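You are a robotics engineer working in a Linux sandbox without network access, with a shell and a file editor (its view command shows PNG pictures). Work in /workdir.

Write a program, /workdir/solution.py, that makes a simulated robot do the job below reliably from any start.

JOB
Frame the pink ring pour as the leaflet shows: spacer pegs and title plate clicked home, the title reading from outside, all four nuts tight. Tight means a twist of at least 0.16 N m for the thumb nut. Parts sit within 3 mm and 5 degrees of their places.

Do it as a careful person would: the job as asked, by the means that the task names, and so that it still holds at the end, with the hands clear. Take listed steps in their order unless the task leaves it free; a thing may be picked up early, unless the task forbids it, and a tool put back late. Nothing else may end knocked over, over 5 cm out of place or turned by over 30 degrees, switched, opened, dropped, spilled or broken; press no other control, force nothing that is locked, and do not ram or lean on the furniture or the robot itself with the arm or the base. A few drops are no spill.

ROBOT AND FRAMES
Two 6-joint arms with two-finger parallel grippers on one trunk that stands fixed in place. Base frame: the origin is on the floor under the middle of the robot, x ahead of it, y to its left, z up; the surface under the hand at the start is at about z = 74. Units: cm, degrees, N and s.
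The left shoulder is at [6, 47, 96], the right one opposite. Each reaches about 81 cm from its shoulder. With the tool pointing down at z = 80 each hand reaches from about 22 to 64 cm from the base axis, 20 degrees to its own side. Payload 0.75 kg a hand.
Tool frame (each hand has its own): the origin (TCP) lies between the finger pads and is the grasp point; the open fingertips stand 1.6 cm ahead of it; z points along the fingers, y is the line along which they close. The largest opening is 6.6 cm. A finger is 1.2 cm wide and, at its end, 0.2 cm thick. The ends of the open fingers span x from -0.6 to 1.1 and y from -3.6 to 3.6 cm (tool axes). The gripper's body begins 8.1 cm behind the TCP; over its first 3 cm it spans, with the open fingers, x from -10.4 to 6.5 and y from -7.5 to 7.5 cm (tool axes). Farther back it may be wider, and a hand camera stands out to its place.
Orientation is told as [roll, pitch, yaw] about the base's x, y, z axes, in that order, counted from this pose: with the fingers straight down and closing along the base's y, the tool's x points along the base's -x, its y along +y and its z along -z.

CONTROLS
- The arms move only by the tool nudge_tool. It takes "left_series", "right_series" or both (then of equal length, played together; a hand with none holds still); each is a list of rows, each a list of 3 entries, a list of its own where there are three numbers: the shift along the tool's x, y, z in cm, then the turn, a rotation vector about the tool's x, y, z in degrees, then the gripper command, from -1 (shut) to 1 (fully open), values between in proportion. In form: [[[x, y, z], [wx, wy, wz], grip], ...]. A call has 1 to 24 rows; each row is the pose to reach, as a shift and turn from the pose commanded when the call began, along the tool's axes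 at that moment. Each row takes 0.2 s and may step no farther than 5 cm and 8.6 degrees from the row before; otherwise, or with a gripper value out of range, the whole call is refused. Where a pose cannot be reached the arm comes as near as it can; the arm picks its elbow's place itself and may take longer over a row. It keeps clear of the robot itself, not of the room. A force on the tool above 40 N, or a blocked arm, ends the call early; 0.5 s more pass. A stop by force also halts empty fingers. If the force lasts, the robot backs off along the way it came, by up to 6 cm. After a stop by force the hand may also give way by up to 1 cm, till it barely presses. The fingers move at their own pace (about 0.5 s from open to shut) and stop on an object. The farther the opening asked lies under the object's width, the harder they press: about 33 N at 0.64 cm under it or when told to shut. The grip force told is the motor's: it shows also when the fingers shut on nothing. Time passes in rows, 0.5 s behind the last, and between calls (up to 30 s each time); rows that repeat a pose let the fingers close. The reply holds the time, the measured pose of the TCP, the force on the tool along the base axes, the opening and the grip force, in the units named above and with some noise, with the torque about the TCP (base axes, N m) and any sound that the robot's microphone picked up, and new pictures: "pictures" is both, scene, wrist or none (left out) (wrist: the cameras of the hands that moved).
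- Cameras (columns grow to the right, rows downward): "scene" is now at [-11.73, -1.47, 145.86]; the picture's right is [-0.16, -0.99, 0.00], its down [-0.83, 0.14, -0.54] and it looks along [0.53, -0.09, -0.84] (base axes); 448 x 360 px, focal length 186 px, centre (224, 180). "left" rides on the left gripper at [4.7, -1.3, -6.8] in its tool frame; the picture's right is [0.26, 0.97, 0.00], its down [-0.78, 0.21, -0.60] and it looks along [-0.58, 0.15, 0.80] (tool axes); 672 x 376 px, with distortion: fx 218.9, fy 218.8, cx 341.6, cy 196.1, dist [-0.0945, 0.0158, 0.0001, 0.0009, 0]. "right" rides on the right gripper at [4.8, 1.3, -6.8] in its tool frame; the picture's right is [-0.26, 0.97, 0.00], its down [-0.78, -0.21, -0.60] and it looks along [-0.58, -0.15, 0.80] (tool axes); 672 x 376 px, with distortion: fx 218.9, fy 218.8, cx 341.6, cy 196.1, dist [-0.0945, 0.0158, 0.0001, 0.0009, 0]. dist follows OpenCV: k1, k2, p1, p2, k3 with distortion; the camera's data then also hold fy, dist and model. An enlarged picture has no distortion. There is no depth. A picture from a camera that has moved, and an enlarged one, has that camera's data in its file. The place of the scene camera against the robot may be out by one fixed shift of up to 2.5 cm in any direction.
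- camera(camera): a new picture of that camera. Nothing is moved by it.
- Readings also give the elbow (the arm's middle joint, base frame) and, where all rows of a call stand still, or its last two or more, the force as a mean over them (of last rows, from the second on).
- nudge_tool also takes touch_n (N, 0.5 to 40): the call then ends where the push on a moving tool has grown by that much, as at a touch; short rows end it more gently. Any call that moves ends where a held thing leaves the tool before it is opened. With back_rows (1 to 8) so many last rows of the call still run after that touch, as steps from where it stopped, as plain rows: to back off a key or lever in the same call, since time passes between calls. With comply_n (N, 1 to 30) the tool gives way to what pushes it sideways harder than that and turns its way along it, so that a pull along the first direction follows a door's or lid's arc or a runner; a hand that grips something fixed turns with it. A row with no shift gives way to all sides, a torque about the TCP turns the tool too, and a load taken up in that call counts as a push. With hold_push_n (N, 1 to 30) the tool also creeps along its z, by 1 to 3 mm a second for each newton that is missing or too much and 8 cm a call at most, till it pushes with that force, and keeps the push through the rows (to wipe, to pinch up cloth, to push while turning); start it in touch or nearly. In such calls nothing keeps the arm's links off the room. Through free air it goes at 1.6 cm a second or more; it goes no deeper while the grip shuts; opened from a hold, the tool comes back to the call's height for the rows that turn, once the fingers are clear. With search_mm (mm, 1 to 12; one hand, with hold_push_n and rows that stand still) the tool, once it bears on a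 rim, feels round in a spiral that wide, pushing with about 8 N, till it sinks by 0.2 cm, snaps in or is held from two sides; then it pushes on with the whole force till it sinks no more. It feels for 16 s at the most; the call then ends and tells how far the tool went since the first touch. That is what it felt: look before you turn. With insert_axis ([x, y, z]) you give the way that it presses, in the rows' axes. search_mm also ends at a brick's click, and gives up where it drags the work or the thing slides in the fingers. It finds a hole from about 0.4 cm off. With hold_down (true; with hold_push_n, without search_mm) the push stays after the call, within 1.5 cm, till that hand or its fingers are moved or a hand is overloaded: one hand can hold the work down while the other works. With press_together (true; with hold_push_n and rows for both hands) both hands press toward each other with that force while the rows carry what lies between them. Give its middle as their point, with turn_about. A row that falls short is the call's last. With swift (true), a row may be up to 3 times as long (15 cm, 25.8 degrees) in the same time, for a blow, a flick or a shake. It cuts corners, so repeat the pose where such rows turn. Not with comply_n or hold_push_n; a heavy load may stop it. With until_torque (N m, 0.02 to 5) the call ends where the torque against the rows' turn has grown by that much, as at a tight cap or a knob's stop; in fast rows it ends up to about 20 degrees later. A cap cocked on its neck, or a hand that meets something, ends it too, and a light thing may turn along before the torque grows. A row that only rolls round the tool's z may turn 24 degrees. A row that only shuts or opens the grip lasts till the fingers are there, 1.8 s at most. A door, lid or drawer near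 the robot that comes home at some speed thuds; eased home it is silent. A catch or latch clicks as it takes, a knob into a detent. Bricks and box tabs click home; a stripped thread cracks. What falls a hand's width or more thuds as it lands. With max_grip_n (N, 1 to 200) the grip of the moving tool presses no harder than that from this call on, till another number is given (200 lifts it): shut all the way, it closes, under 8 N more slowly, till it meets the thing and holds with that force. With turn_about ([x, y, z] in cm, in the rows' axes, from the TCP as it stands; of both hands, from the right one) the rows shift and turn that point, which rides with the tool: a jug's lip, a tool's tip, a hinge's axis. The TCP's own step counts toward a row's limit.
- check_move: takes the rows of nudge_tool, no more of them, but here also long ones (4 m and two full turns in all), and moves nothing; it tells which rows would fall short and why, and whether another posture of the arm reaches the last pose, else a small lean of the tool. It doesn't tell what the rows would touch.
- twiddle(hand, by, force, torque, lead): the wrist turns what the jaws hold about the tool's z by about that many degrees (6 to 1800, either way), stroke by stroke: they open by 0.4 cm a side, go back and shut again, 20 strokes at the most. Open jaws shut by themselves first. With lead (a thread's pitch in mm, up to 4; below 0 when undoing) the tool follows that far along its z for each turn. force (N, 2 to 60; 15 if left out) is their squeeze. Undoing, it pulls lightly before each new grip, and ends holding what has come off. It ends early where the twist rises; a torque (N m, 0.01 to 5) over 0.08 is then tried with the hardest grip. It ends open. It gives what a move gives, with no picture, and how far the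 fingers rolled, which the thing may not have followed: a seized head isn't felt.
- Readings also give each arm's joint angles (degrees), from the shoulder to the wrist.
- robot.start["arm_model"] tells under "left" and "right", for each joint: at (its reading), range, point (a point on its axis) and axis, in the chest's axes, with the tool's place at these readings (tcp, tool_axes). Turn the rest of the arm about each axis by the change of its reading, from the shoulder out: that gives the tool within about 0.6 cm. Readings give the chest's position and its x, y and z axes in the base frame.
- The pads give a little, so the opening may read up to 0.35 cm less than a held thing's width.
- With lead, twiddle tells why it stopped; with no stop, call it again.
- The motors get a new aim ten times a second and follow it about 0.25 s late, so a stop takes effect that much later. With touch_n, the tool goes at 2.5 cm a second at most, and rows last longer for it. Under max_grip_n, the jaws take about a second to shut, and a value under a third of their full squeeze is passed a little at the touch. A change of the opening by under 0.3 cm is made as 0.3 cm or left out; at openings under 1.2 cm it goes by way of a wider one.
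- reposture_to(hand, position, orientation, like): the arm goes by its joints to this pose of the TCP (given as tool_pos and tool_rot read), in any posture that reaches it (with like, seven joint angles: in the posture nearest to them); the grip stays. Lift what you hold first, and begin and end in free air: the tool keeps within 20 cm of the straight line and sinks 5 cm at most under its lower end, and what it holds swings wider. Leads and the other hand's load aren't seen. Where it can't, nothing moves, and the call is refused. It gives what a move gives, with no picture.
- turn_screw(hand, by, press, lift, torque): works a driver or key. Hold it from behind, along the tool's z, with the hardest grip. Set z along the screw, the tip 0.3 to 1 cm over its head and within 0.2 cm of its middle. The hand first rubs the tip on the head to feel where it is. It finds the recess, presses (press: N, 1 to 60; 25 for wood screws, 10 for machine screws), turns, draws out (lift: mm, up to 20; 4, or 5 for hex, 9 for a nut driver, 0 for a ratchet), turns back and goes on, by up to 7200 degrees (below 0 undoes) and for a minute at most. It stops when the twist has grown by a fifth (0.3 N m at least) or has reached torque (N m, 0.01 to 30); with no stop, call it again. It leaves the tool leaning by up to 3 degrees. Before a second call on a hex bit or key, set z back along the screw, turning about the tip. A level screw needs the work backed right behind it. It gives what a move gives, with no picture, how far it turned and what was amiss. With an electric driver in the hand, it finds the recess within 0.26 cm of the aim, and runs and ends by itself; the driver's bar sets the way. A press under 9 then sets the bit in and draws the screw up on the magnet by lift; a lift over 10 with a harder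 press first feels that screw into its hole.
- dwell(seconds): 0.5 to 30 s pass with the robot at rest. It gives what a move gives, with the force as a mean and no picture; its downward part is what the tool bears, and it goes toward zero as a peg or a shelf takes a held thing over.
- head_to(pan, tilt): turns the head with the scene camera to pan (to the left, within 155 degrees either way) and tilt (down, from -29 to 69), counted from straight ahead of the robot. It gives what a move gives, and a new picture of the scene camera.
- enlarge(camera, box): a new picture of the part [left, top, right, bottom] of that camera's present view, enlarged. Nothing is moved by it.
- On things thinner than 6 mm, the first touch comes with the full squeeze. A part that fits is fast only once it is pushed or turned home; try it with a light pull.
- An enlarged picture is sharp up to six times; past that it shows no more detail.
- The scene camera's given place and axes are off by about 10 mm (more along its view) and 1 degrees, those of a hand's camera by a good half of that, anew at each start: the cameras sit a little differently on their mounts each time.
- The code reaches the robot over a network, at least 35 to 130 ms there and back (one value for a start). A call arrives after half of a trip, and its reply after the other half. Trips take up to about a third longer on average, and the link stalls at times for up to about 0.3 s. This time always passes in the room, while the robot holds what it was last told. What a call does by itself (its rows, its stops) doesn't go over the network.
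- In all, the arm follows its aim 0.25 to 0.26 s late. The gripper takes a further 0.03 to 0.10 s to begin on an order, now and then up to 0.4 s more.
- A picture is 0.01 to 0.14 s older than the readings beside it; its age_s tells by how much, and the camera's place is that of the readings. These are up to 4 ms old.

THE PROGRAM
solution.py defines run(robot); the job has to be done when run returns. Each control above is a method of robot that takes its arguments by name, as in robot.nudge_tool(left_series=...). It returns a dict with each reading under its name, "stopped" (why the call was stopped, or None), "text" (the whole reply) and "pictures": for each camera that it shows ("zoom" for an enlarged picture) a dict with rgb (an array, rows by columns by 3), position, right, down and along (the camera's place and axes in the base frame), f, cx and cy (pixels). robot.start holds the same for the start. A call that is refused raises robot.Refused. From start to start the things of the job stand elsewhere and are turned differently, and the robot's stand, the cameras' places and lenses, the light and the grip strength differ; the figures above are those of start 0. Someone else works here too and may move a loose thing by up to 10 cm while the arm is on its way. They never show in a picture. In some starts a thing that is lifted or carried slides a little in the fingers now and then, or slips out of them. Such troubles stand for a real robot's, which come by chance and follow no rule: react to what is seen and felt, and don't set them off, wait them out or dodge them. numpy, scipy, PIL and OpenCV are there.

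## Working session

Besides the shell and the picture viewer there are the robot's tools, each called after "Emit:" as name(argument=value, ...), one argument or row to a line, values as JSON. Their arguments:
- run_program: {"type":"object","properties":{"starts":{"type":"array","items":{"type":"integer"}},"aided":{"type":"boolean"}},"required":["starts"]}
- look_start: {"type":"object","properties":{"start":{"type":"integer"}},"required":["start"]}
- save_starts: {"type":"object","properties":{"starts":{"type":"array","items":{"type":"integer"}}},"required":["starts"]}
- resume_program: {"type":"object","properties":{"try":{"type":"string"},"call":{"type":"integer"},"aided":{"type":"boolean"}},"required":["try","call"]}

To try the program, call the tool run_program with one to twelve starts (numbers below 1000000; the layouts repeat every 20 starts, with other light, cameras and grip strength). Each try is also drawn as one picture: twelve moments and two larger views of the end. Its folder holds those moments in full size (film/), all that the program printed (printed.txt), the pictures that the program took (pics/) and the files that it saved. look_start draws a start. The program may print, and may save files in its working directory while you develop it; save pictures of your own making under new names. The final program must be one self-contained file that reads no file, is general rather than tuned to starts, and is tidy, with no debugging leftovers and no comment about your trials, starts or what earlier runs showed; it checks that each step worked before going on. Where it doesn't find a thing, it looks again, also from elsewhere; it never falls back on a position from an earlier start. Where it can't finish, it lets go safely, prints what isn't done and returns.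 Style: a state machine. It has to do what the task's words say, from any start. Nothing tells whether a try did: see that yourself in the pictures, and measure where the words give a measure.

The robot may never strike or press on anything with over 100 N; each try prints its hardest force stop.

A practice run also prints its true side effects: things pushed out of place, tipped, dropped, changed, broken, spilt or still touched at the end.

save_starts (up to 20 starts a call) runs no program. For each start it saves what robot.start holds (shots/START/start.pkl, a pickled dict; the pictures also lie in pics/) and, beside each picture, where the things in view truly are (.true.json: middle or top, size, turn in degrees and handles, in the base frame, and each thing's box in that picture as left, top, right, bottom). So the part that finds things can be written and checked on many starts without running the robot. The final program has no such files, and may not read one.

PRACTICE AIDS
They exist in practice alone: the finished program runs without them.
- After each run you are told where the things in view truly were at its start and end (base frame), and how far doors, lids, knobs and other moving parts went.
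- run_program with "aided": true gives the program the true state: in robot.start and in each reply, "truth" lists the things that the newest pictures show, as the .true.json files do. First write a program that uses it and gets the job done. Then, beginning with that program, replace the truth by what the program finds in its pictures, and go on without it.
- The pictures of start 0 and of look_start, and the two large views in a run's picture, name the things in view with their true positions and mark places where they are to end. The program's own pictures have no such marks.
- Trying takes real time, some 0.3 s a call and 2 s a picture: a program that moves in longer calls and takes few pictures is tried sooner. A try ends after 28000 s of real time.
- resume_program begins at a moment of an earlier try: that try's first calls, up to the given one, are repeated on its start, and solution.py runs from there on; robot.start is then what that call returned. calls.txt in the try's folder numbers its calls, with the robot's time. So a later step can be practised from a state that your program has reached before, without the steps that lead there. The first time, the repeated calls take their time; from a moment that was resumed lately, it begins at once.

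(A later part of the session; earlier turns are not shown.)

```bash
cd /workdir && ls && wc -l src/*.py && cat mk.sh && cat src/dev.py
```

```text
__pycache__
an1.py
an10.py
an2.py
an3.py
an4.py
an5.py
an6.py
an7.py
an8.py
an9.py
base0.py
cal.pkl
kin0.py
lib.py
lib0.py
mk.sh
mont.py
pics
runs
sh.py
shots
solution.py
src
src_v1
start0
sysid.pkl
t1.py
t10.py
t11.py
t2.py
t3.py
t4.py
t5.py
t6.py
t7.py
t8.py
t9.py
tab.py
tab2.py
v
vis0.py
x1.py
   120 src/a_geometry.py
   295 src/b_vision.py
   312 src/c_arm.py
   121 src/d_shapes.py
   117 src/dev.py
   107 src/e_survey.py
   138 src/f_finding.py
   134 src/g_bench.py
   237 src/h_hands.py
   106 src/i_turning.py
   240 src/j_fitting.py
   247 src/k_job.py
  2174 total
#!/bin/bash
# mk.sh [experiment.py] : build solution.py (dev) and lib.py
cd /workdir
cat src/[a-z]_*.py src/dev.py > lib.py
if [ -n "$1" ]; then (echo "import sys; sys.path.insert(0,'/workdir')"; echo "from lib import *"; cat $1; echo "def run(robot): harness(robot, main)") > solution.py; fi
python3 -c "import lib"
# ======== development harness (not part of the final program)
import pickle, os, sys, time, traceback, json, glob
np.set_printoptions(precision=2, suppress=True, linewidth=200)
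class Recorder:
    def __init__(s, robot):
        s._r = robot; s.start = robot.start; s.Refused = robot.Refused; s.log = []; s.n = 0; s.t = 0; s.truth = {}
        s._rec('start', {}, robot.start)
    def _rec(s, name, k, r):
        e = {a: v for a, v in r.items() if a != 'pictures'}
        e['pictures'] = {c: {a: v for a, v in p.items() if a != 'rgb'} for c, p in (r.get('pictures') or {}).items()}
        s.t = r.get('time_s', s.t); s.log.append((s.n, name, k, e))
    def __getattr__(s, name):
        if name.startswith('_'): raise AttributeError(name)
        f = getattr(s._r, name)
        def g(**k):
            s.n += 1
            try: r = f(**k)
            except s.Refused as e:
                s.log.append((s.n, name, k, {'refused': str(e)})); raise
            s._rec(name, k, r)
            x = [l for l in r.get('text', '').split('\n') if l and not l.startswith(('left_', 'right_', 'chest', 'head pan', 'time_s', 'left joints', 'right joints', 'taken', 'truth', 'stops so far'))]
            if x and name not in ('camera', 'enlarge'): print('    #%d %.0fs %s: %s' % (s.n, s.t, name, ' | '.join(x)[:400]))
            return r
        return g
    def __reduce__(s): return (dict, ())
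    def save(s): pickle.dump(s.log, open('log.pkl', 'wb'))
class Replay:
    class Refused(Exception): pass
    def __init__(s, folder):
        s.folder = folder; s.log = pickle.load(open(folder + '/log.pkl', 'rb')); s.i = 0; s.n = s.log[0][0]; s.t = 0
        have = sorted({int(os.path.basename(f).split('_')[0]) for f in glob.glob(folder + '/pics/*.png')} - {0}); want = [e[0] for e in s.log[1:] if e[3].get('pictures')]
        s.num = dict(zip(want[::-1], have[::-1])); s.start = s.get(0)
    def get(s, i):
        n, name, k, e = s.log[i]
        if 'refused' in e: raise s.Refused(e['refused'])
        e = dict(e); s.t = e.get('time_s', s.t)
        fs = {c: '%s/pics/%03d_%s.png' % (s.folder, s.num.get(n, 0), c) for c in e['pictures']}
        e['pictures'] = {c: dict(p, rgb=np.ascontiguousarray(cv2.imread(fs[c])[..., ::-1])) for c, p in e['pictures'].items() if os.path.exists(fs[c])}
        return e
    def seek(s, n): s.i = [e[0] for e in s.log].index(n); s.n = n
    def __getattr__(s, name):
        if name.startswith('_'): raise AttributeError(name)
        def g(**k):
            s.i += 1; s.n += 1
            if s.i >= len(s.log) or s.log[s.i][1] != name: raise SystemExit('replay diverges at call %d: %s' % (s.n, name))
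            return s.get(s.i)
        return g
    def __reduce__(s): return (dict, ())
    def save(s): pass
def overlay(fit, k=0, sc=1):
    o = fit.outlines[k]; a = sum(len(x.points) for x in fit.outlines[:k]); m = fit.matched[a:a + len(o.points)]
    im = cv2.resize(o.picture.rgb[..., ::-1].copy(), None, fx=sc, fy=sc, interpolation=cv2.INTER_CUBIC)
    for (u, v), g in zip(o.picture.pixels(apply(fit.pose, o.points)), m):
        cv2.circle(im, (int((u + .5) * sc * 16 - 8), int((v + .5) * sc * 16 - 8)), 14, (0, 255, 0) if g else (255, 0, 255), -1, cv2.LINE_AA, 4)
    return im
def drawn(picture, items, sc=1):
    im = cv2.resize(picture.rgb[..., ::-1].copy(), None, fx=sc, fy=sc, interpolation=cv2.INTER_CUBIC)
    for shape, T in items:
        for u, v in Outline(picture, shape, T).pixels:
            cv2.circle(im, (int((u + .5) * sc * 16 - 8), int((v + .5) * sc * 16 - 8)), 14, (0, 255, 0), -1, cv2.LINE_AA, 4)
    return im
def sheet(ims, cols, path='/workdir/v/a.png', sc=1):
    H = max(i.shape[0] for i in ims); W = max(i.shape[1] for i in ims); rows = -(-len(ims) // cols)
    out = np.zeros((rows * H, cols * W, 3), np.uint8)
    for k, i in enumerate(ims): out[k // cols * H:k // cols * H + i.shape[0], k % cols * W:k % cols * W + i.shape[1]] = i
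    cv2.imwrite(path, out if sc == 1 else cv2.resize(out, None, fx=sc, fy=sc, interpolation=cv2.INTER_AREA))
def P(T): return np.r_[T[:3, 3], yaw_of(T), tilt_of(T)]
def attach(job, r):
    job.robot = job.overview.robot = r
    for a in job.arms: a.robot = r
def checkpoint(job, tag=''):
    r = job.robot
    if isinstance(r, Recorder): pickle.dump((r.n, r.t, job), open('ck_%04d_%s.pkl' % (r.n, tag), 'wb')); r.save()
    print('== #%d %.0fs %s' % (r.n, r.t, tag))
def restore(r, folder, n):
    n, t, job = pickle.load(open(sorted(glob.glob('/workdir/runs/%s/ck_%04d_*.pkl' % (folder, n)))[-1], 'rb'))
    attach(job, r)
    if isinstance(r, Recorder): r.n = n; r.log[0] = (n,) + r.log[0][1:]
    return job
def truths(name, start):
    return [t for t in json.load(open('/workdir/shots/%d/pics/000_scene.true.json' % (start % 20)))['things'] if t['name'] == name]
def this_start(): return int(os.getcwd().split('start')[-1].split('_')[0])
def harness(robot, main):
    r = Recorder(robot); keep = sys.stdout; sys.stdout = open('out.txt', 'w', buffering=1)
    try: main(r)
    except Exception: traceback.print_exc(file=sys.stdout); print('CRASH', traceback.format_exc()[-300:], file=keep)
    finally: r.save(); sys.stdout = keep
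def revive(p): p.smooth = cv2.GaussianBlur(p.rgb.astype(np.float32), (0, 0), 0.7); return p
def shape_fit(views, fn, par, rounds=5, reaches=(10, 6, 4, 3), free=(.5, .5, .5, 5, 5, 5)):
    keys = list(par); par = dict(par)
    for k in range(rounds):
        H = np.eye(len(keys)); g = np.zeros(len(keys)); fits = []
        for v in views:
            fit = Fit([v[0]], fn(**par), v[1], free, reaches); v[1] = T = fit.pose; fits.append(fit)
            if not fit.outlines: continue
            o = fit.outlines[0]; eye = apply(inverse(T), v[0].camera[:3, 3]); r = o.misses(T); pts = o.points; J = []
            for key in keys:
                Q = np.concatenate([p.edges(eye) for p in fn(**dict(par, **{key: par[key] + 1e-4}))])[:, :3]
                if len(Q) == len(o.kept): o.points = Q[o.kept]; J.append((o.misses(T) - r) / 1e-4); o.points = pts
                else: J.append(0 * r)
            J = np.stack(J, 1); J[abs(J) > 500] = 0; K = np.stack([(o.misses(T @ twist(e * 1e-3)) - r) / 1e-3 for e in np.eye(6)], 1)
            w = (o.weights / (1 + (r / (3 if k < rounds - 2 else 1.2)) ** 2) ** 2)[:, None]; M = np.linalg.inv(K.T @ (K * w) + np.diag(1 / np.array(free) ** 2)); C = J.T @ (K * w)
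            H += J.T @ (J * w) - C @ M @ C.T; g += J.T @ (w[:, 0] * r) - C @ M @ (K.T @ (w[:, 0] * r))
        for key, x in zip(keys, np.clip(-np.linalg.solve(H, g), -.1, .1)): par[key] += x
    print({k: round(float(v), 3) for k, v in par.items()}, np.array([f.quality for f in fits]))
    return par, fits
def keep(name, im):
    cv2.imwrite(name + '.jpg', im)
def say(a, tag=''):
    T = a.tool(); print('  %-10s #%d tip %s miss %s rot %s F %s w %.2f' % (tag, a.robot.n, apply(T, TIP), apply(T, TIP) - apply(a.goal, TIP), turn_of(T @ inverse(a.goal)), a.force, a.width))

KINDS={k.name:k for k in (PEGS,NUTS,PLATES,DRILLED_RAILS,LOWER_RAILS,UPPER_RAILS,PAINTINGS)}
def kind_named(n): return KINDS[n]
Kind.__reduce__=lambda k:(kind_named,(k.name,))
Picture.__getstate__=lambda p:{k:v for k,v in p.__dict__.items() if k!='smooth'}
def _set(p,d): p.__dict__.update(d); revive(p)
Picture.__setstate__=_set
```

```bash
cd /workdir && cat src/a_*.py src/b_*.py
```

```text
"""Frame the pink ring pour as the leaflet shows.

Lengths are in cm and angles in degrees. Poses are 4 x 4 matrices in the base frame.
"""
import re

import cv2
import numpy as np
from scipy.optimize import least_squares
from scipy.spatial import ConvexHull
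from scipy.spatial.transform import Rotation


class Setback(Exception):
    """A step did not work out. The state machine lets go, looks again and retries."""


# ---------------------------------------------------------------------------- geometry

UP = np.array([0.0, 0.0, 1.0])
TOOL_DOWN = np.diag([-1.0, 1.0, -1.0])


def pose(R=None, p=(0, 0, 0)):
    T = np.eye(4)
    T[:3, 3] = p
    if R is not None:
        T[:3, :3] = R
    return T


def shift(x=0.0, y=0.0, z=0.0):
    return pose(None, (x, y, z))


def inverse(T):
    return pose(T[:3, :3].T, -T[:3, :3].T @ T[:3, 3])


def apply(T, points):
    return np.asarray(points, float) @ T[:3, :3].T + T[:3, 3]


def unit(v):
    return v / np.maximum(np.linalg.norm(v, axis=-1, keepdims=True), 1e-9)


def turn(vector):
    return Rotation.from_rotvec(np.array(vector, float), degrees=True).as_matrix()


def turn_of(T):
    return Rotation.from_matrix(T[:3, :3]).as_rotvec(degrees=True)


def twist(x):
    """The pose made of a shift x[:3] and a rotation vector x[3:]."""
    return pose(turn(x[3:]), x[:3])


def twist_of(T):
    return np.r_[T[:3, 3], turn_of(T)]


def rot_y(angle):
    c, s = np.cos(np.radians(angle)), np.sin(np.radians(angle))
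    return np.array([[c, 0, s], [0, 1, 0], [-s, 0, c]])


def rot_z(angle):
    c, s = np.cos(np.radians(angle)), np.sin(np.radians(angle))
    return np.array([[c, -s, 0], [s, c, 0], [0, 0, 1]])


def heading(v):
    return np.degrees(np.arctan2(v[1], v[0]))


def yaw_of(T):
    return heading(T[:3, 0])


def tilt_of(T):
    return np.degrees(np.arccos(np.clip(T[2, 2], -1, 1)))


def wrap(angle, period=360):
    return (angle + period / 2) % period - period / 2


def flat(x, y, z, yaw=0.0):
    return pose(rot_z(yaw), (x, y, z))


def levelled(T, z):
    return flat(T[0, 3], T[1, 3], z, yaw_of(T))


def lean(azimuth, angle):
    """The rotation that swings a downward direction by `angle` toward `azimuth`."""
    return turn(rot_z(azimuth) @ [0, -angle, 0])


def distance(A, B):
    """How far apart two poses are, seen from above."""
    return float(np.hypot(*(A[:2, 3] - B[:2, 3])))


def angle_between(A, B):
    return np.degrees(np.arccos(np.clip(((A[:3, :3] * B[:3, :3]).sum() - 1) / 2, -1, 1)))


def near(A, B, length, angle):
    return distance(A, B) < length and angle_between(A, B) < angle


def between(A, B, share):
    return pose(A[:3, :3] @ turn(share * turn_of(inverse(A) @ B)), A[:3, 3] + share * (B[:3, 3] - A[:3, 3]))


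# ---------------------------------------------------------------------------- pictures and outline fitting

DARK, LIGHT, WARM, BLUISH = (-0.6, -0.6, -0.6), (0.6, 0.6, 0.6), (0.7, 0, -0.7), (0, 0, 1)


class Picture:
    """A picture with its lens model, the camera's pose, and the solids that hide part of the view."""

    def __init__(self, data):
        self.rgb = data["rgb"]
        self.smooth = cv2.GaussianBlur(self.rgb.astype(np.float32), (0, 0), 0.7)
        self.focal = np.array([data["f"], data.get("fy", data["f"])])
        self.centre = np.array([data["cx"], data["cy"]]) - 0.5
        self.lens = data.get("dist", np.zeros(5))
        U, _, V = np.linalg.svd(np.stack([data["right"], data["down"], data["along"]], 1))
        self.told = pose(U @ V, data["position"])
        self.camera = self.told
        self.blockers = []

    def _distort(self, x):
        k1, k2, p1, p2 = self.lens[:4]
        a, b = x[..., :1], x[..., 1:]
        r2 = np.minimum(a * a + b * b, 4.5)
        skew = np.concatenate([2 * p1 * a * b + p2 * (r2 + 2 * a * a), p1 * (r2 + 2 * b * b) + 2 * p2 * a * b], -1)
        return (x * (1 + k1 * r2 + k2 * r2 * r2) + skew) * self.focal + self.centre

    def pixels(self, points):
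        local = apply(inverse(self.camera), points)
        return self._distort(local[..., :2] / np.maximum(local[..., 2:], 0.1))

    def rays(self, pixels):
        pixels = np.asarray(pixels, float)
        x = (pixels - self.centre) / self.focal
        for _ in range(12):
            x = x + (pixels - self._distort(x)) / self.focal
        return unit(np.concatenate([x, np.ones_like(x[..., :1])], -1)) @ self.camera[:3, :3].T

    def on_level(self, pixels, z):
        """Where the rays through these pixels meet the height z."""
        rays, eye = self.rays(pixels), self.camera[:3, 3]
        return eye + rays * (z - eye[2]) / rays[..., 2:]

    def shows(self, points, margin=3):
        local, pixels = apply(inverse(self.camera), points), self.pixels(points)
        ahead = (local[..., 2] > 1) & (np.hypot(local[..., 0], local[..., 1]) < 2.1 * local[..., 2])
        size = np.array(self.rgb.shape[1::-1])
        return ahead & ((pixels > margin) & (pixels < size - 1 - margin)).all(-1)

    def unblocked(self, points, others=(), margin=0.08):
        free = self.shows(points)
        for solids, T in list(self.blockers) + list(others):
            local, eye = apply(inverse(T), points), apply(inverse(T), self.camera[:3, 3])
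            for solid in solids:
                free &= ~solid.hides(local, eye, margin)
        return free

    def sample(self, pixels, image=None):
        grid = pixels.astype(np.float32).reshape(-1, pixels.shape[-2], 2)
        image = self.smooth if image is None else image
        values = cv2.remap(image, grid[..., 0], grid[..., 1], cv2.INTER_LINEAR, borderMode=cv2.BORDER_REPLICATE)
        return values.reshape(*pixels.shape[:-1], -1)

    def colours(self, points):
        return self.sample(self.pixels(points))


def outside(excess):
    """The signed distance to a solid, from how far a point lies beyond each pair of its faces."""
    return np.linalg.norm(np.maximum(excess, 0), axis=-1) + np.minimum(excess.max(-1), 0)


def least_gap(points, solids, limit=3.0):
    """For each set of points (last but one axis), its distance to the nearest of some posed shapes."""
    least = np.full(points.shape[:-2], limit)
    cloud = points.reshape(-1, 3)
    middle = (cloud.min(0) + cloud.max(0)) / 2
    radius = np.linalg.norm(cloud - middle, axis=1).max()
    for shape, T in solids:
        close = [solid for solid in shape if solid.gap(apply(inverse(T), middle)) < radius + limit]
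        local = apply(inverse(T), points) if close else None
        for solid in close:
            least = np.minimum(least, solid.gap(local).min(-1))
    return least


class Box:
    """A block. `edges` gives rows of point, direction and whether the point is on the silhouette."""

    def __init__(self, low, high, tone=None, step=0.5, creases=True):
        self.low, self.high = np.array(low, float), np.array(high, float)
        self.middle, self.tone, self.step, self.creases = (self.low + self.high) / 2, tone, step, creases

    def edges(self, eye):
        rows = [np.zeros((0, 7))]
        faces = [((lo, e < lo), (hi, e > hi)) for lo, hi, e in zip(self.low, self.high, eye)]
        for a in range(3):
            b, c = (a + 1) % 3, (a + 2) % 3
            length = self.high[a] - self.low[a]
            n = max(2, int(length / self.step + 0.3))
            for at_b, seen_b in faces[b]:
                for at_c, seen_c in faces[c]:
                    if seen_b != seen_c or (seen_b and self.creases):
                        row = np.zeros((n, 7))
                        row[:, a] = self.low[a] + (np.arange(n) + 0.5) / n * length
                        row[:, [b, c, 3 + a, 6]] = at_b, at_c, 1, seen_b != seen_c
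                        rows.append(row)
        return np.concatenate(rows)

    def hides(self, points, eye, margin=-0.02):
        way = eye - points
        way = np.where(abs(way) < 1e-9, 1e-9, way)
        a, b = (self.low - margin - points) / way, (self.high + margin - points) / way
        return np.maximum(np.minimum(a, b).max(1), 0) < np.minimum(np.maximum(a, b).min(1), 1)

    def gap(self, points):
        return outside(abs(points - self.middle) - (self.high - self.low) / 2)

    def placed(self, T):
        """This block, shifted and turned by quarter turns."""
        corners = apply(T, [self.low, self.high])
        return Box(corners.min(0), corners.max(0), self.tone, self.step, self.creases)


class Cone:
    """An upright cylinder or blunt cone; with equal heights, a circle drawn on a face."""

    def __init__(self, xy, heights, radii, tone=None, count=24, rims=(True, True), step=0.25):
        self.foot = np.array([*xy, 0.0])
        self.heights, self.radii = np.broadcast_to(heights, 2), np.broadcast_to(radii, 2)
        self.middle, self.tone, self.rims, self.step = self.foot + UP * self.heights.mean(), tone, rims, step
        self.length = self.heights[1] - self.heights[0]
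        self.slope = (self.radii[1] - self.radii[0]) / self.length if self.length else 0.0
        angles = (np.arange(count) + 0.5) * 2 * np.pi / count
        self.spokes = np.stack([np.cos(angles), np.sin(angles), 0 * angles], 1)

    def edges(self, eye):
        eye, solid = eye - self.foot, self.length > 0
        radius_at_eye = self.radii[0] + self.slope * (eye[2] - self.heights[0])
        front = (self.spokes @ eye > radius_at_eye) & solid
        caps = (eye[2] < self.heights[0], eye[2] > self.heights[1])
        rows = [np.zeros((0, 7))]
        for end in (0, 1)[0 if solid else 1:]:
            if self.rims[end]:
                rim = self.foot + self.spokes * self.radii[end] + UP * self.heights[end]
                rows.append(np.column_stack([rim, np.cross(UP, self.spokes), front != caps[end]])[front | caps[end]])
        away = np.hypot(eye[0], eye[1])
        if solid and self.step and away > abs(radius_at_eye):
            n = max(2, int(self.length / self.step + 0.3))
            for sign in (-1, 1):
                angle = np.arctan2(eye[1], eye[0]) + sign * np.arccos(radius_at_eye / away)
                a, b = self.foot + np.outer(self.radii, [np.cos(angle), np.sin(angle), 0]) + np.outer(self.heights, UP)
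                line = a + (np.arange(n)[:, None] + 0.5) / n * (b - a)
                rows.append(np.column_stack([line, np.tile(unit(b - a), (n, 1)), np.ones(n)]))
        return np.concatenate(rows)

    def hides(self, points, eye, margin=-0.025):
        hit = np.zeros(len(points), bool)
        if self.length <= 0:
            return hit
        way, points = eye - points, points - self.foot
        rise = np.where(abs(way[:, 2]) < 1e-9, 1e-9, way[:, 2])
        a, b = (self.heights[0] - margin - points[:, 2]) / rise, (self.heights[1] + margin - points[:, 2]) / rise
        first, last = np.maximum(np.minimum(a, b), 0), np.minimum(np.maximum(a, b), 1)
        radius, growth = self.radii[0] + margin + self.slope * (points[:, 2] - self.heights[0]), self.slope * rise
        square = (way[:, :2] ** 2).sum(1) - growth ** 2
        nearest = (radius * growth - (points[:, :2] * way[:, :2]).sum(1)) / np.where(abs(square) < 1e-9, 1e-9, square)
        for t in (first, last, np.clip(nearest, first, last)):
            hit |= np.linalg.norm(points[:, :2] + t[:, None] * way[:, :2], axis=1) < radius + growth * t
        return hit & (first < last)

    def gap(self, points):
        x, y, z = np.moveaxis(points - self.middle, -1, 0)
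        radius = self.radii.mean() + self.slope * np.clip(z, -self.length / 2, self.length / 2)
        return outside(np.stack([np.hypot(x, y) - radius, abs(z) - self.length / 2], -1))

    def placed(self, T):
        return Cone(apply(T, self.foot)[:2], self.heights + T[2, 3], self.radii, self.tone, len(self.spokes),
                    self.rims, self.step)


class Hull:
    """A convex solid that only hides other things."""

    def __init__(self, corners):
        self.planes = np.unique(ConvexHull(corners).equations.round(6), axis=0)

    def hides(self, points, eye, margin=0.0):
        outside = points @ self.planes[:, :3].T + self.planes[:, 3] - margin
        rate = (eye - points) @ self.planes[:, :3].T
        rate = np.where(abs(rate) < 1e-9, 1e-9, rate)
        t = -outside / rate
        return np.maximum(np.where(rate < 0, t, -9).max(1), 0) < np.minimum(np.where(rate > 0, t, 9).min(1), 1)


class Outline:
    """The visible edge points of a shape in one picture, with their inward normals in pixels."""

    def __init__(self, picture, shape, T, others=()):
        eye = apply(inverse(T), picture.camera[:3, 3])
        rows = [solid.edges(eye) for solid in shape]
        owner = np.concatenate([np.full(len(r), i) for i, r in enumerate(rows)])
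        rows = np.concatenate(rows)
        self.kept = picture.unblocked(apply(T, rows[:, :3]), others)
        for i, solid in enumerate(shape):
            self.kept &= ~solid.hides(rows[:, :3], eye) | (owner == i)
        rows, self.owner = rows[self.kept], owner[self.kept]
        self.picture, self.points = picture, rows[:, :3]
        self.pixels = picture.pixels(apply(T, self.points))
        self.along = unit(picture.pixels(apply(T, self.points + 0.01 * rows[:, 3:6])) - self.pixels)
        normals = self.along[:, ::-1] * [-1, 1]
        middles = np.array([solid.middle for solid in shape])[self.owner]
        inward = picture.pixels(apply(T, self.points + 0.01 * unit(middles - self.points))) - self.pixels
        self.normals = normals * np.where((normals * inward).sum(1) < 0, -1, 1)[:, None]
        self.tones = np.array([solid.tone or (0, 0, 0) for solid in shape])[self.owner] * rows[:, 6:]

    def strength(self, steps):
        """How strong colour steps are, with little credit for those that go against a solid's tone."""
        return np.linalg.norm(steps, axis=-1) * np.where((steps * self.tones[:, None]).sum(-1) < 0, 0.1, 1)

    def seek(self, reach):
        """Find, within `reach` pixels of each point, the edge that it belongs to."""
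        offsets = np.arange(-reach - 2, reach + 2.1, 0.5)
        line = self.pixels[:, None] + offsets[None, :, None] * self.normals[:, None]
        values = sum(self.picture.sample(line + k * self.along[:, None]) for k in (-0.7, 0, 0.7)) / 3
        offsets, step = offsets[2:-2], self.strength(values[:, 3:-1] - values[:, 1:-3])
        inner = step[:, 1:-1]
        peaks = (inner >= step[:, :-2]) & (inner > step[:, 2:])
        score = peaks * np.sqrt(np.minimum(inner, 30)) * np.exp(-0.5 * (offsets[1:-1] / (0.7 * reach)) ** 2)
        best, each = score.argmax(1) + 1, np.arange(len(score))
        a, b, c = step[each, best - 1], step[each, best], step[each, best + 1]
        found = offsets[best] + np.clip(0.25 * (a - c) / np.minimum(a - 2 * b + c, -1e-6), -0.3, 0.3)
        self.found = self.pixels + found[:, None] * self.normals
        self.weights = np.where(score.max(1) > 0, np.clip((b - 2) / 5, 0, 1), 0)

    def misses(self, T):
        return ((self.picture.pixels(apply(T, self.points)) - self.found) * self.normals).sum(1)


class Fit:
    """The pose of a shape that best matches the edges in some pictures.

    `freedom` tells how far the pose may stray from the guess: three shifts and three turns in its own axes.
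    `quality` is the share of the visible outline that lies on an edge.
    """

    def __init__(self, pictures, shape, guess, freedom, reaches=(8, 5, 3, 2, 2), others=()):
        stiffness, x = np.diag(1 / np.array(freedom, float) ** 2), np.zeros(6)
        self.pose, self.quality, self.count, self.outlines = guess, 0.0, 0, []
        for reach in reaches:
            outlines = [Outline(picture, shape, guess @ twist(x), others) for picture in pictures]
            outlines = [outline for outline in outlines if len(outline.points)]
            if sum(len(outline.points) for outline in outlines) < 8:
                return
            for outline in outlines:
                outline.seek(reach)
            trust = np.concatenate([outline.weights for outline in outlines])

            def misses(change):
                T = guess @ twist(change)
                return np.concatenate([outline.misses(T) for outline in outlines])

            miss = misses(x)
            slopes = np.stack([(misses(x + 1e-3 * axis) - miss) / 1e-3 for axis in np.eye(6)], 1)
            for _ in range(5):
                weights = trust / (1 + (miss / (0.3 * reach)) ** 2) ** 2
                normal = slopes.T @ (slopes * weights[:, None]) + stiffness
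                step = -np.linalg.solve(normal, slopes.T @ (weights * miss) + stiffness @ x)
                x, miss = x + step, miss + slopes @ step
        self.pose, self.outlines, self.spread = guess @ twist(x), outlines, np.linalg.inv(normal)
        self.matched = (abs(miss) < 1.2) & (trust > 0.3)
        self.owner = np.concatenate([outline.owner for outline in outlines])
        self.quality, self.count = self.matched.mean(), len(miss)


def slide_to_edges(picture, shape, guess, reach, others=(), keep_level=True):
    """Shift a guess by up to `reach` pixels to where its outline covers the strongest edges."""
    outline = Outline(picture, shape, guess, others)
    if len(outline.points) < 8:
        return guess
    image = cv2.GaussianBlur(picture.smooth, (0, 0), 1.5)
    steps = np.arange(-reach, reach + 1, 2.0)
    offsets = np.stack(np.meshgrid(steps, steps), -1).reshape(-1, 2)
    places = outline.pixels[:, None] + offsets[None]
    slopes = sum(picture.sample(places, cv2.Sobel(image, -1, 1 - k, k) / 8) * outline.normals[:, None, k:k + 1]
                 for k in (0, 1))
    offset = offsets[np.minimum(outline.strength(slopes), 6).mean(0).argmax()]
    middle = apply(guess, outline.points.mean(0))
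    goal = picture.pixels(middle) + offset
    if keep_level:
        return shift(*(picture.on_level(goal, middle[2]) - middle)) @ guess
    eye = picture.camera[:3, 3]
    swing = turn(np.degrees(np.cross(unit(middle - eye), picture.rays(goal))))
    return pose(swing, eye - swing @ eye) @ guess
```

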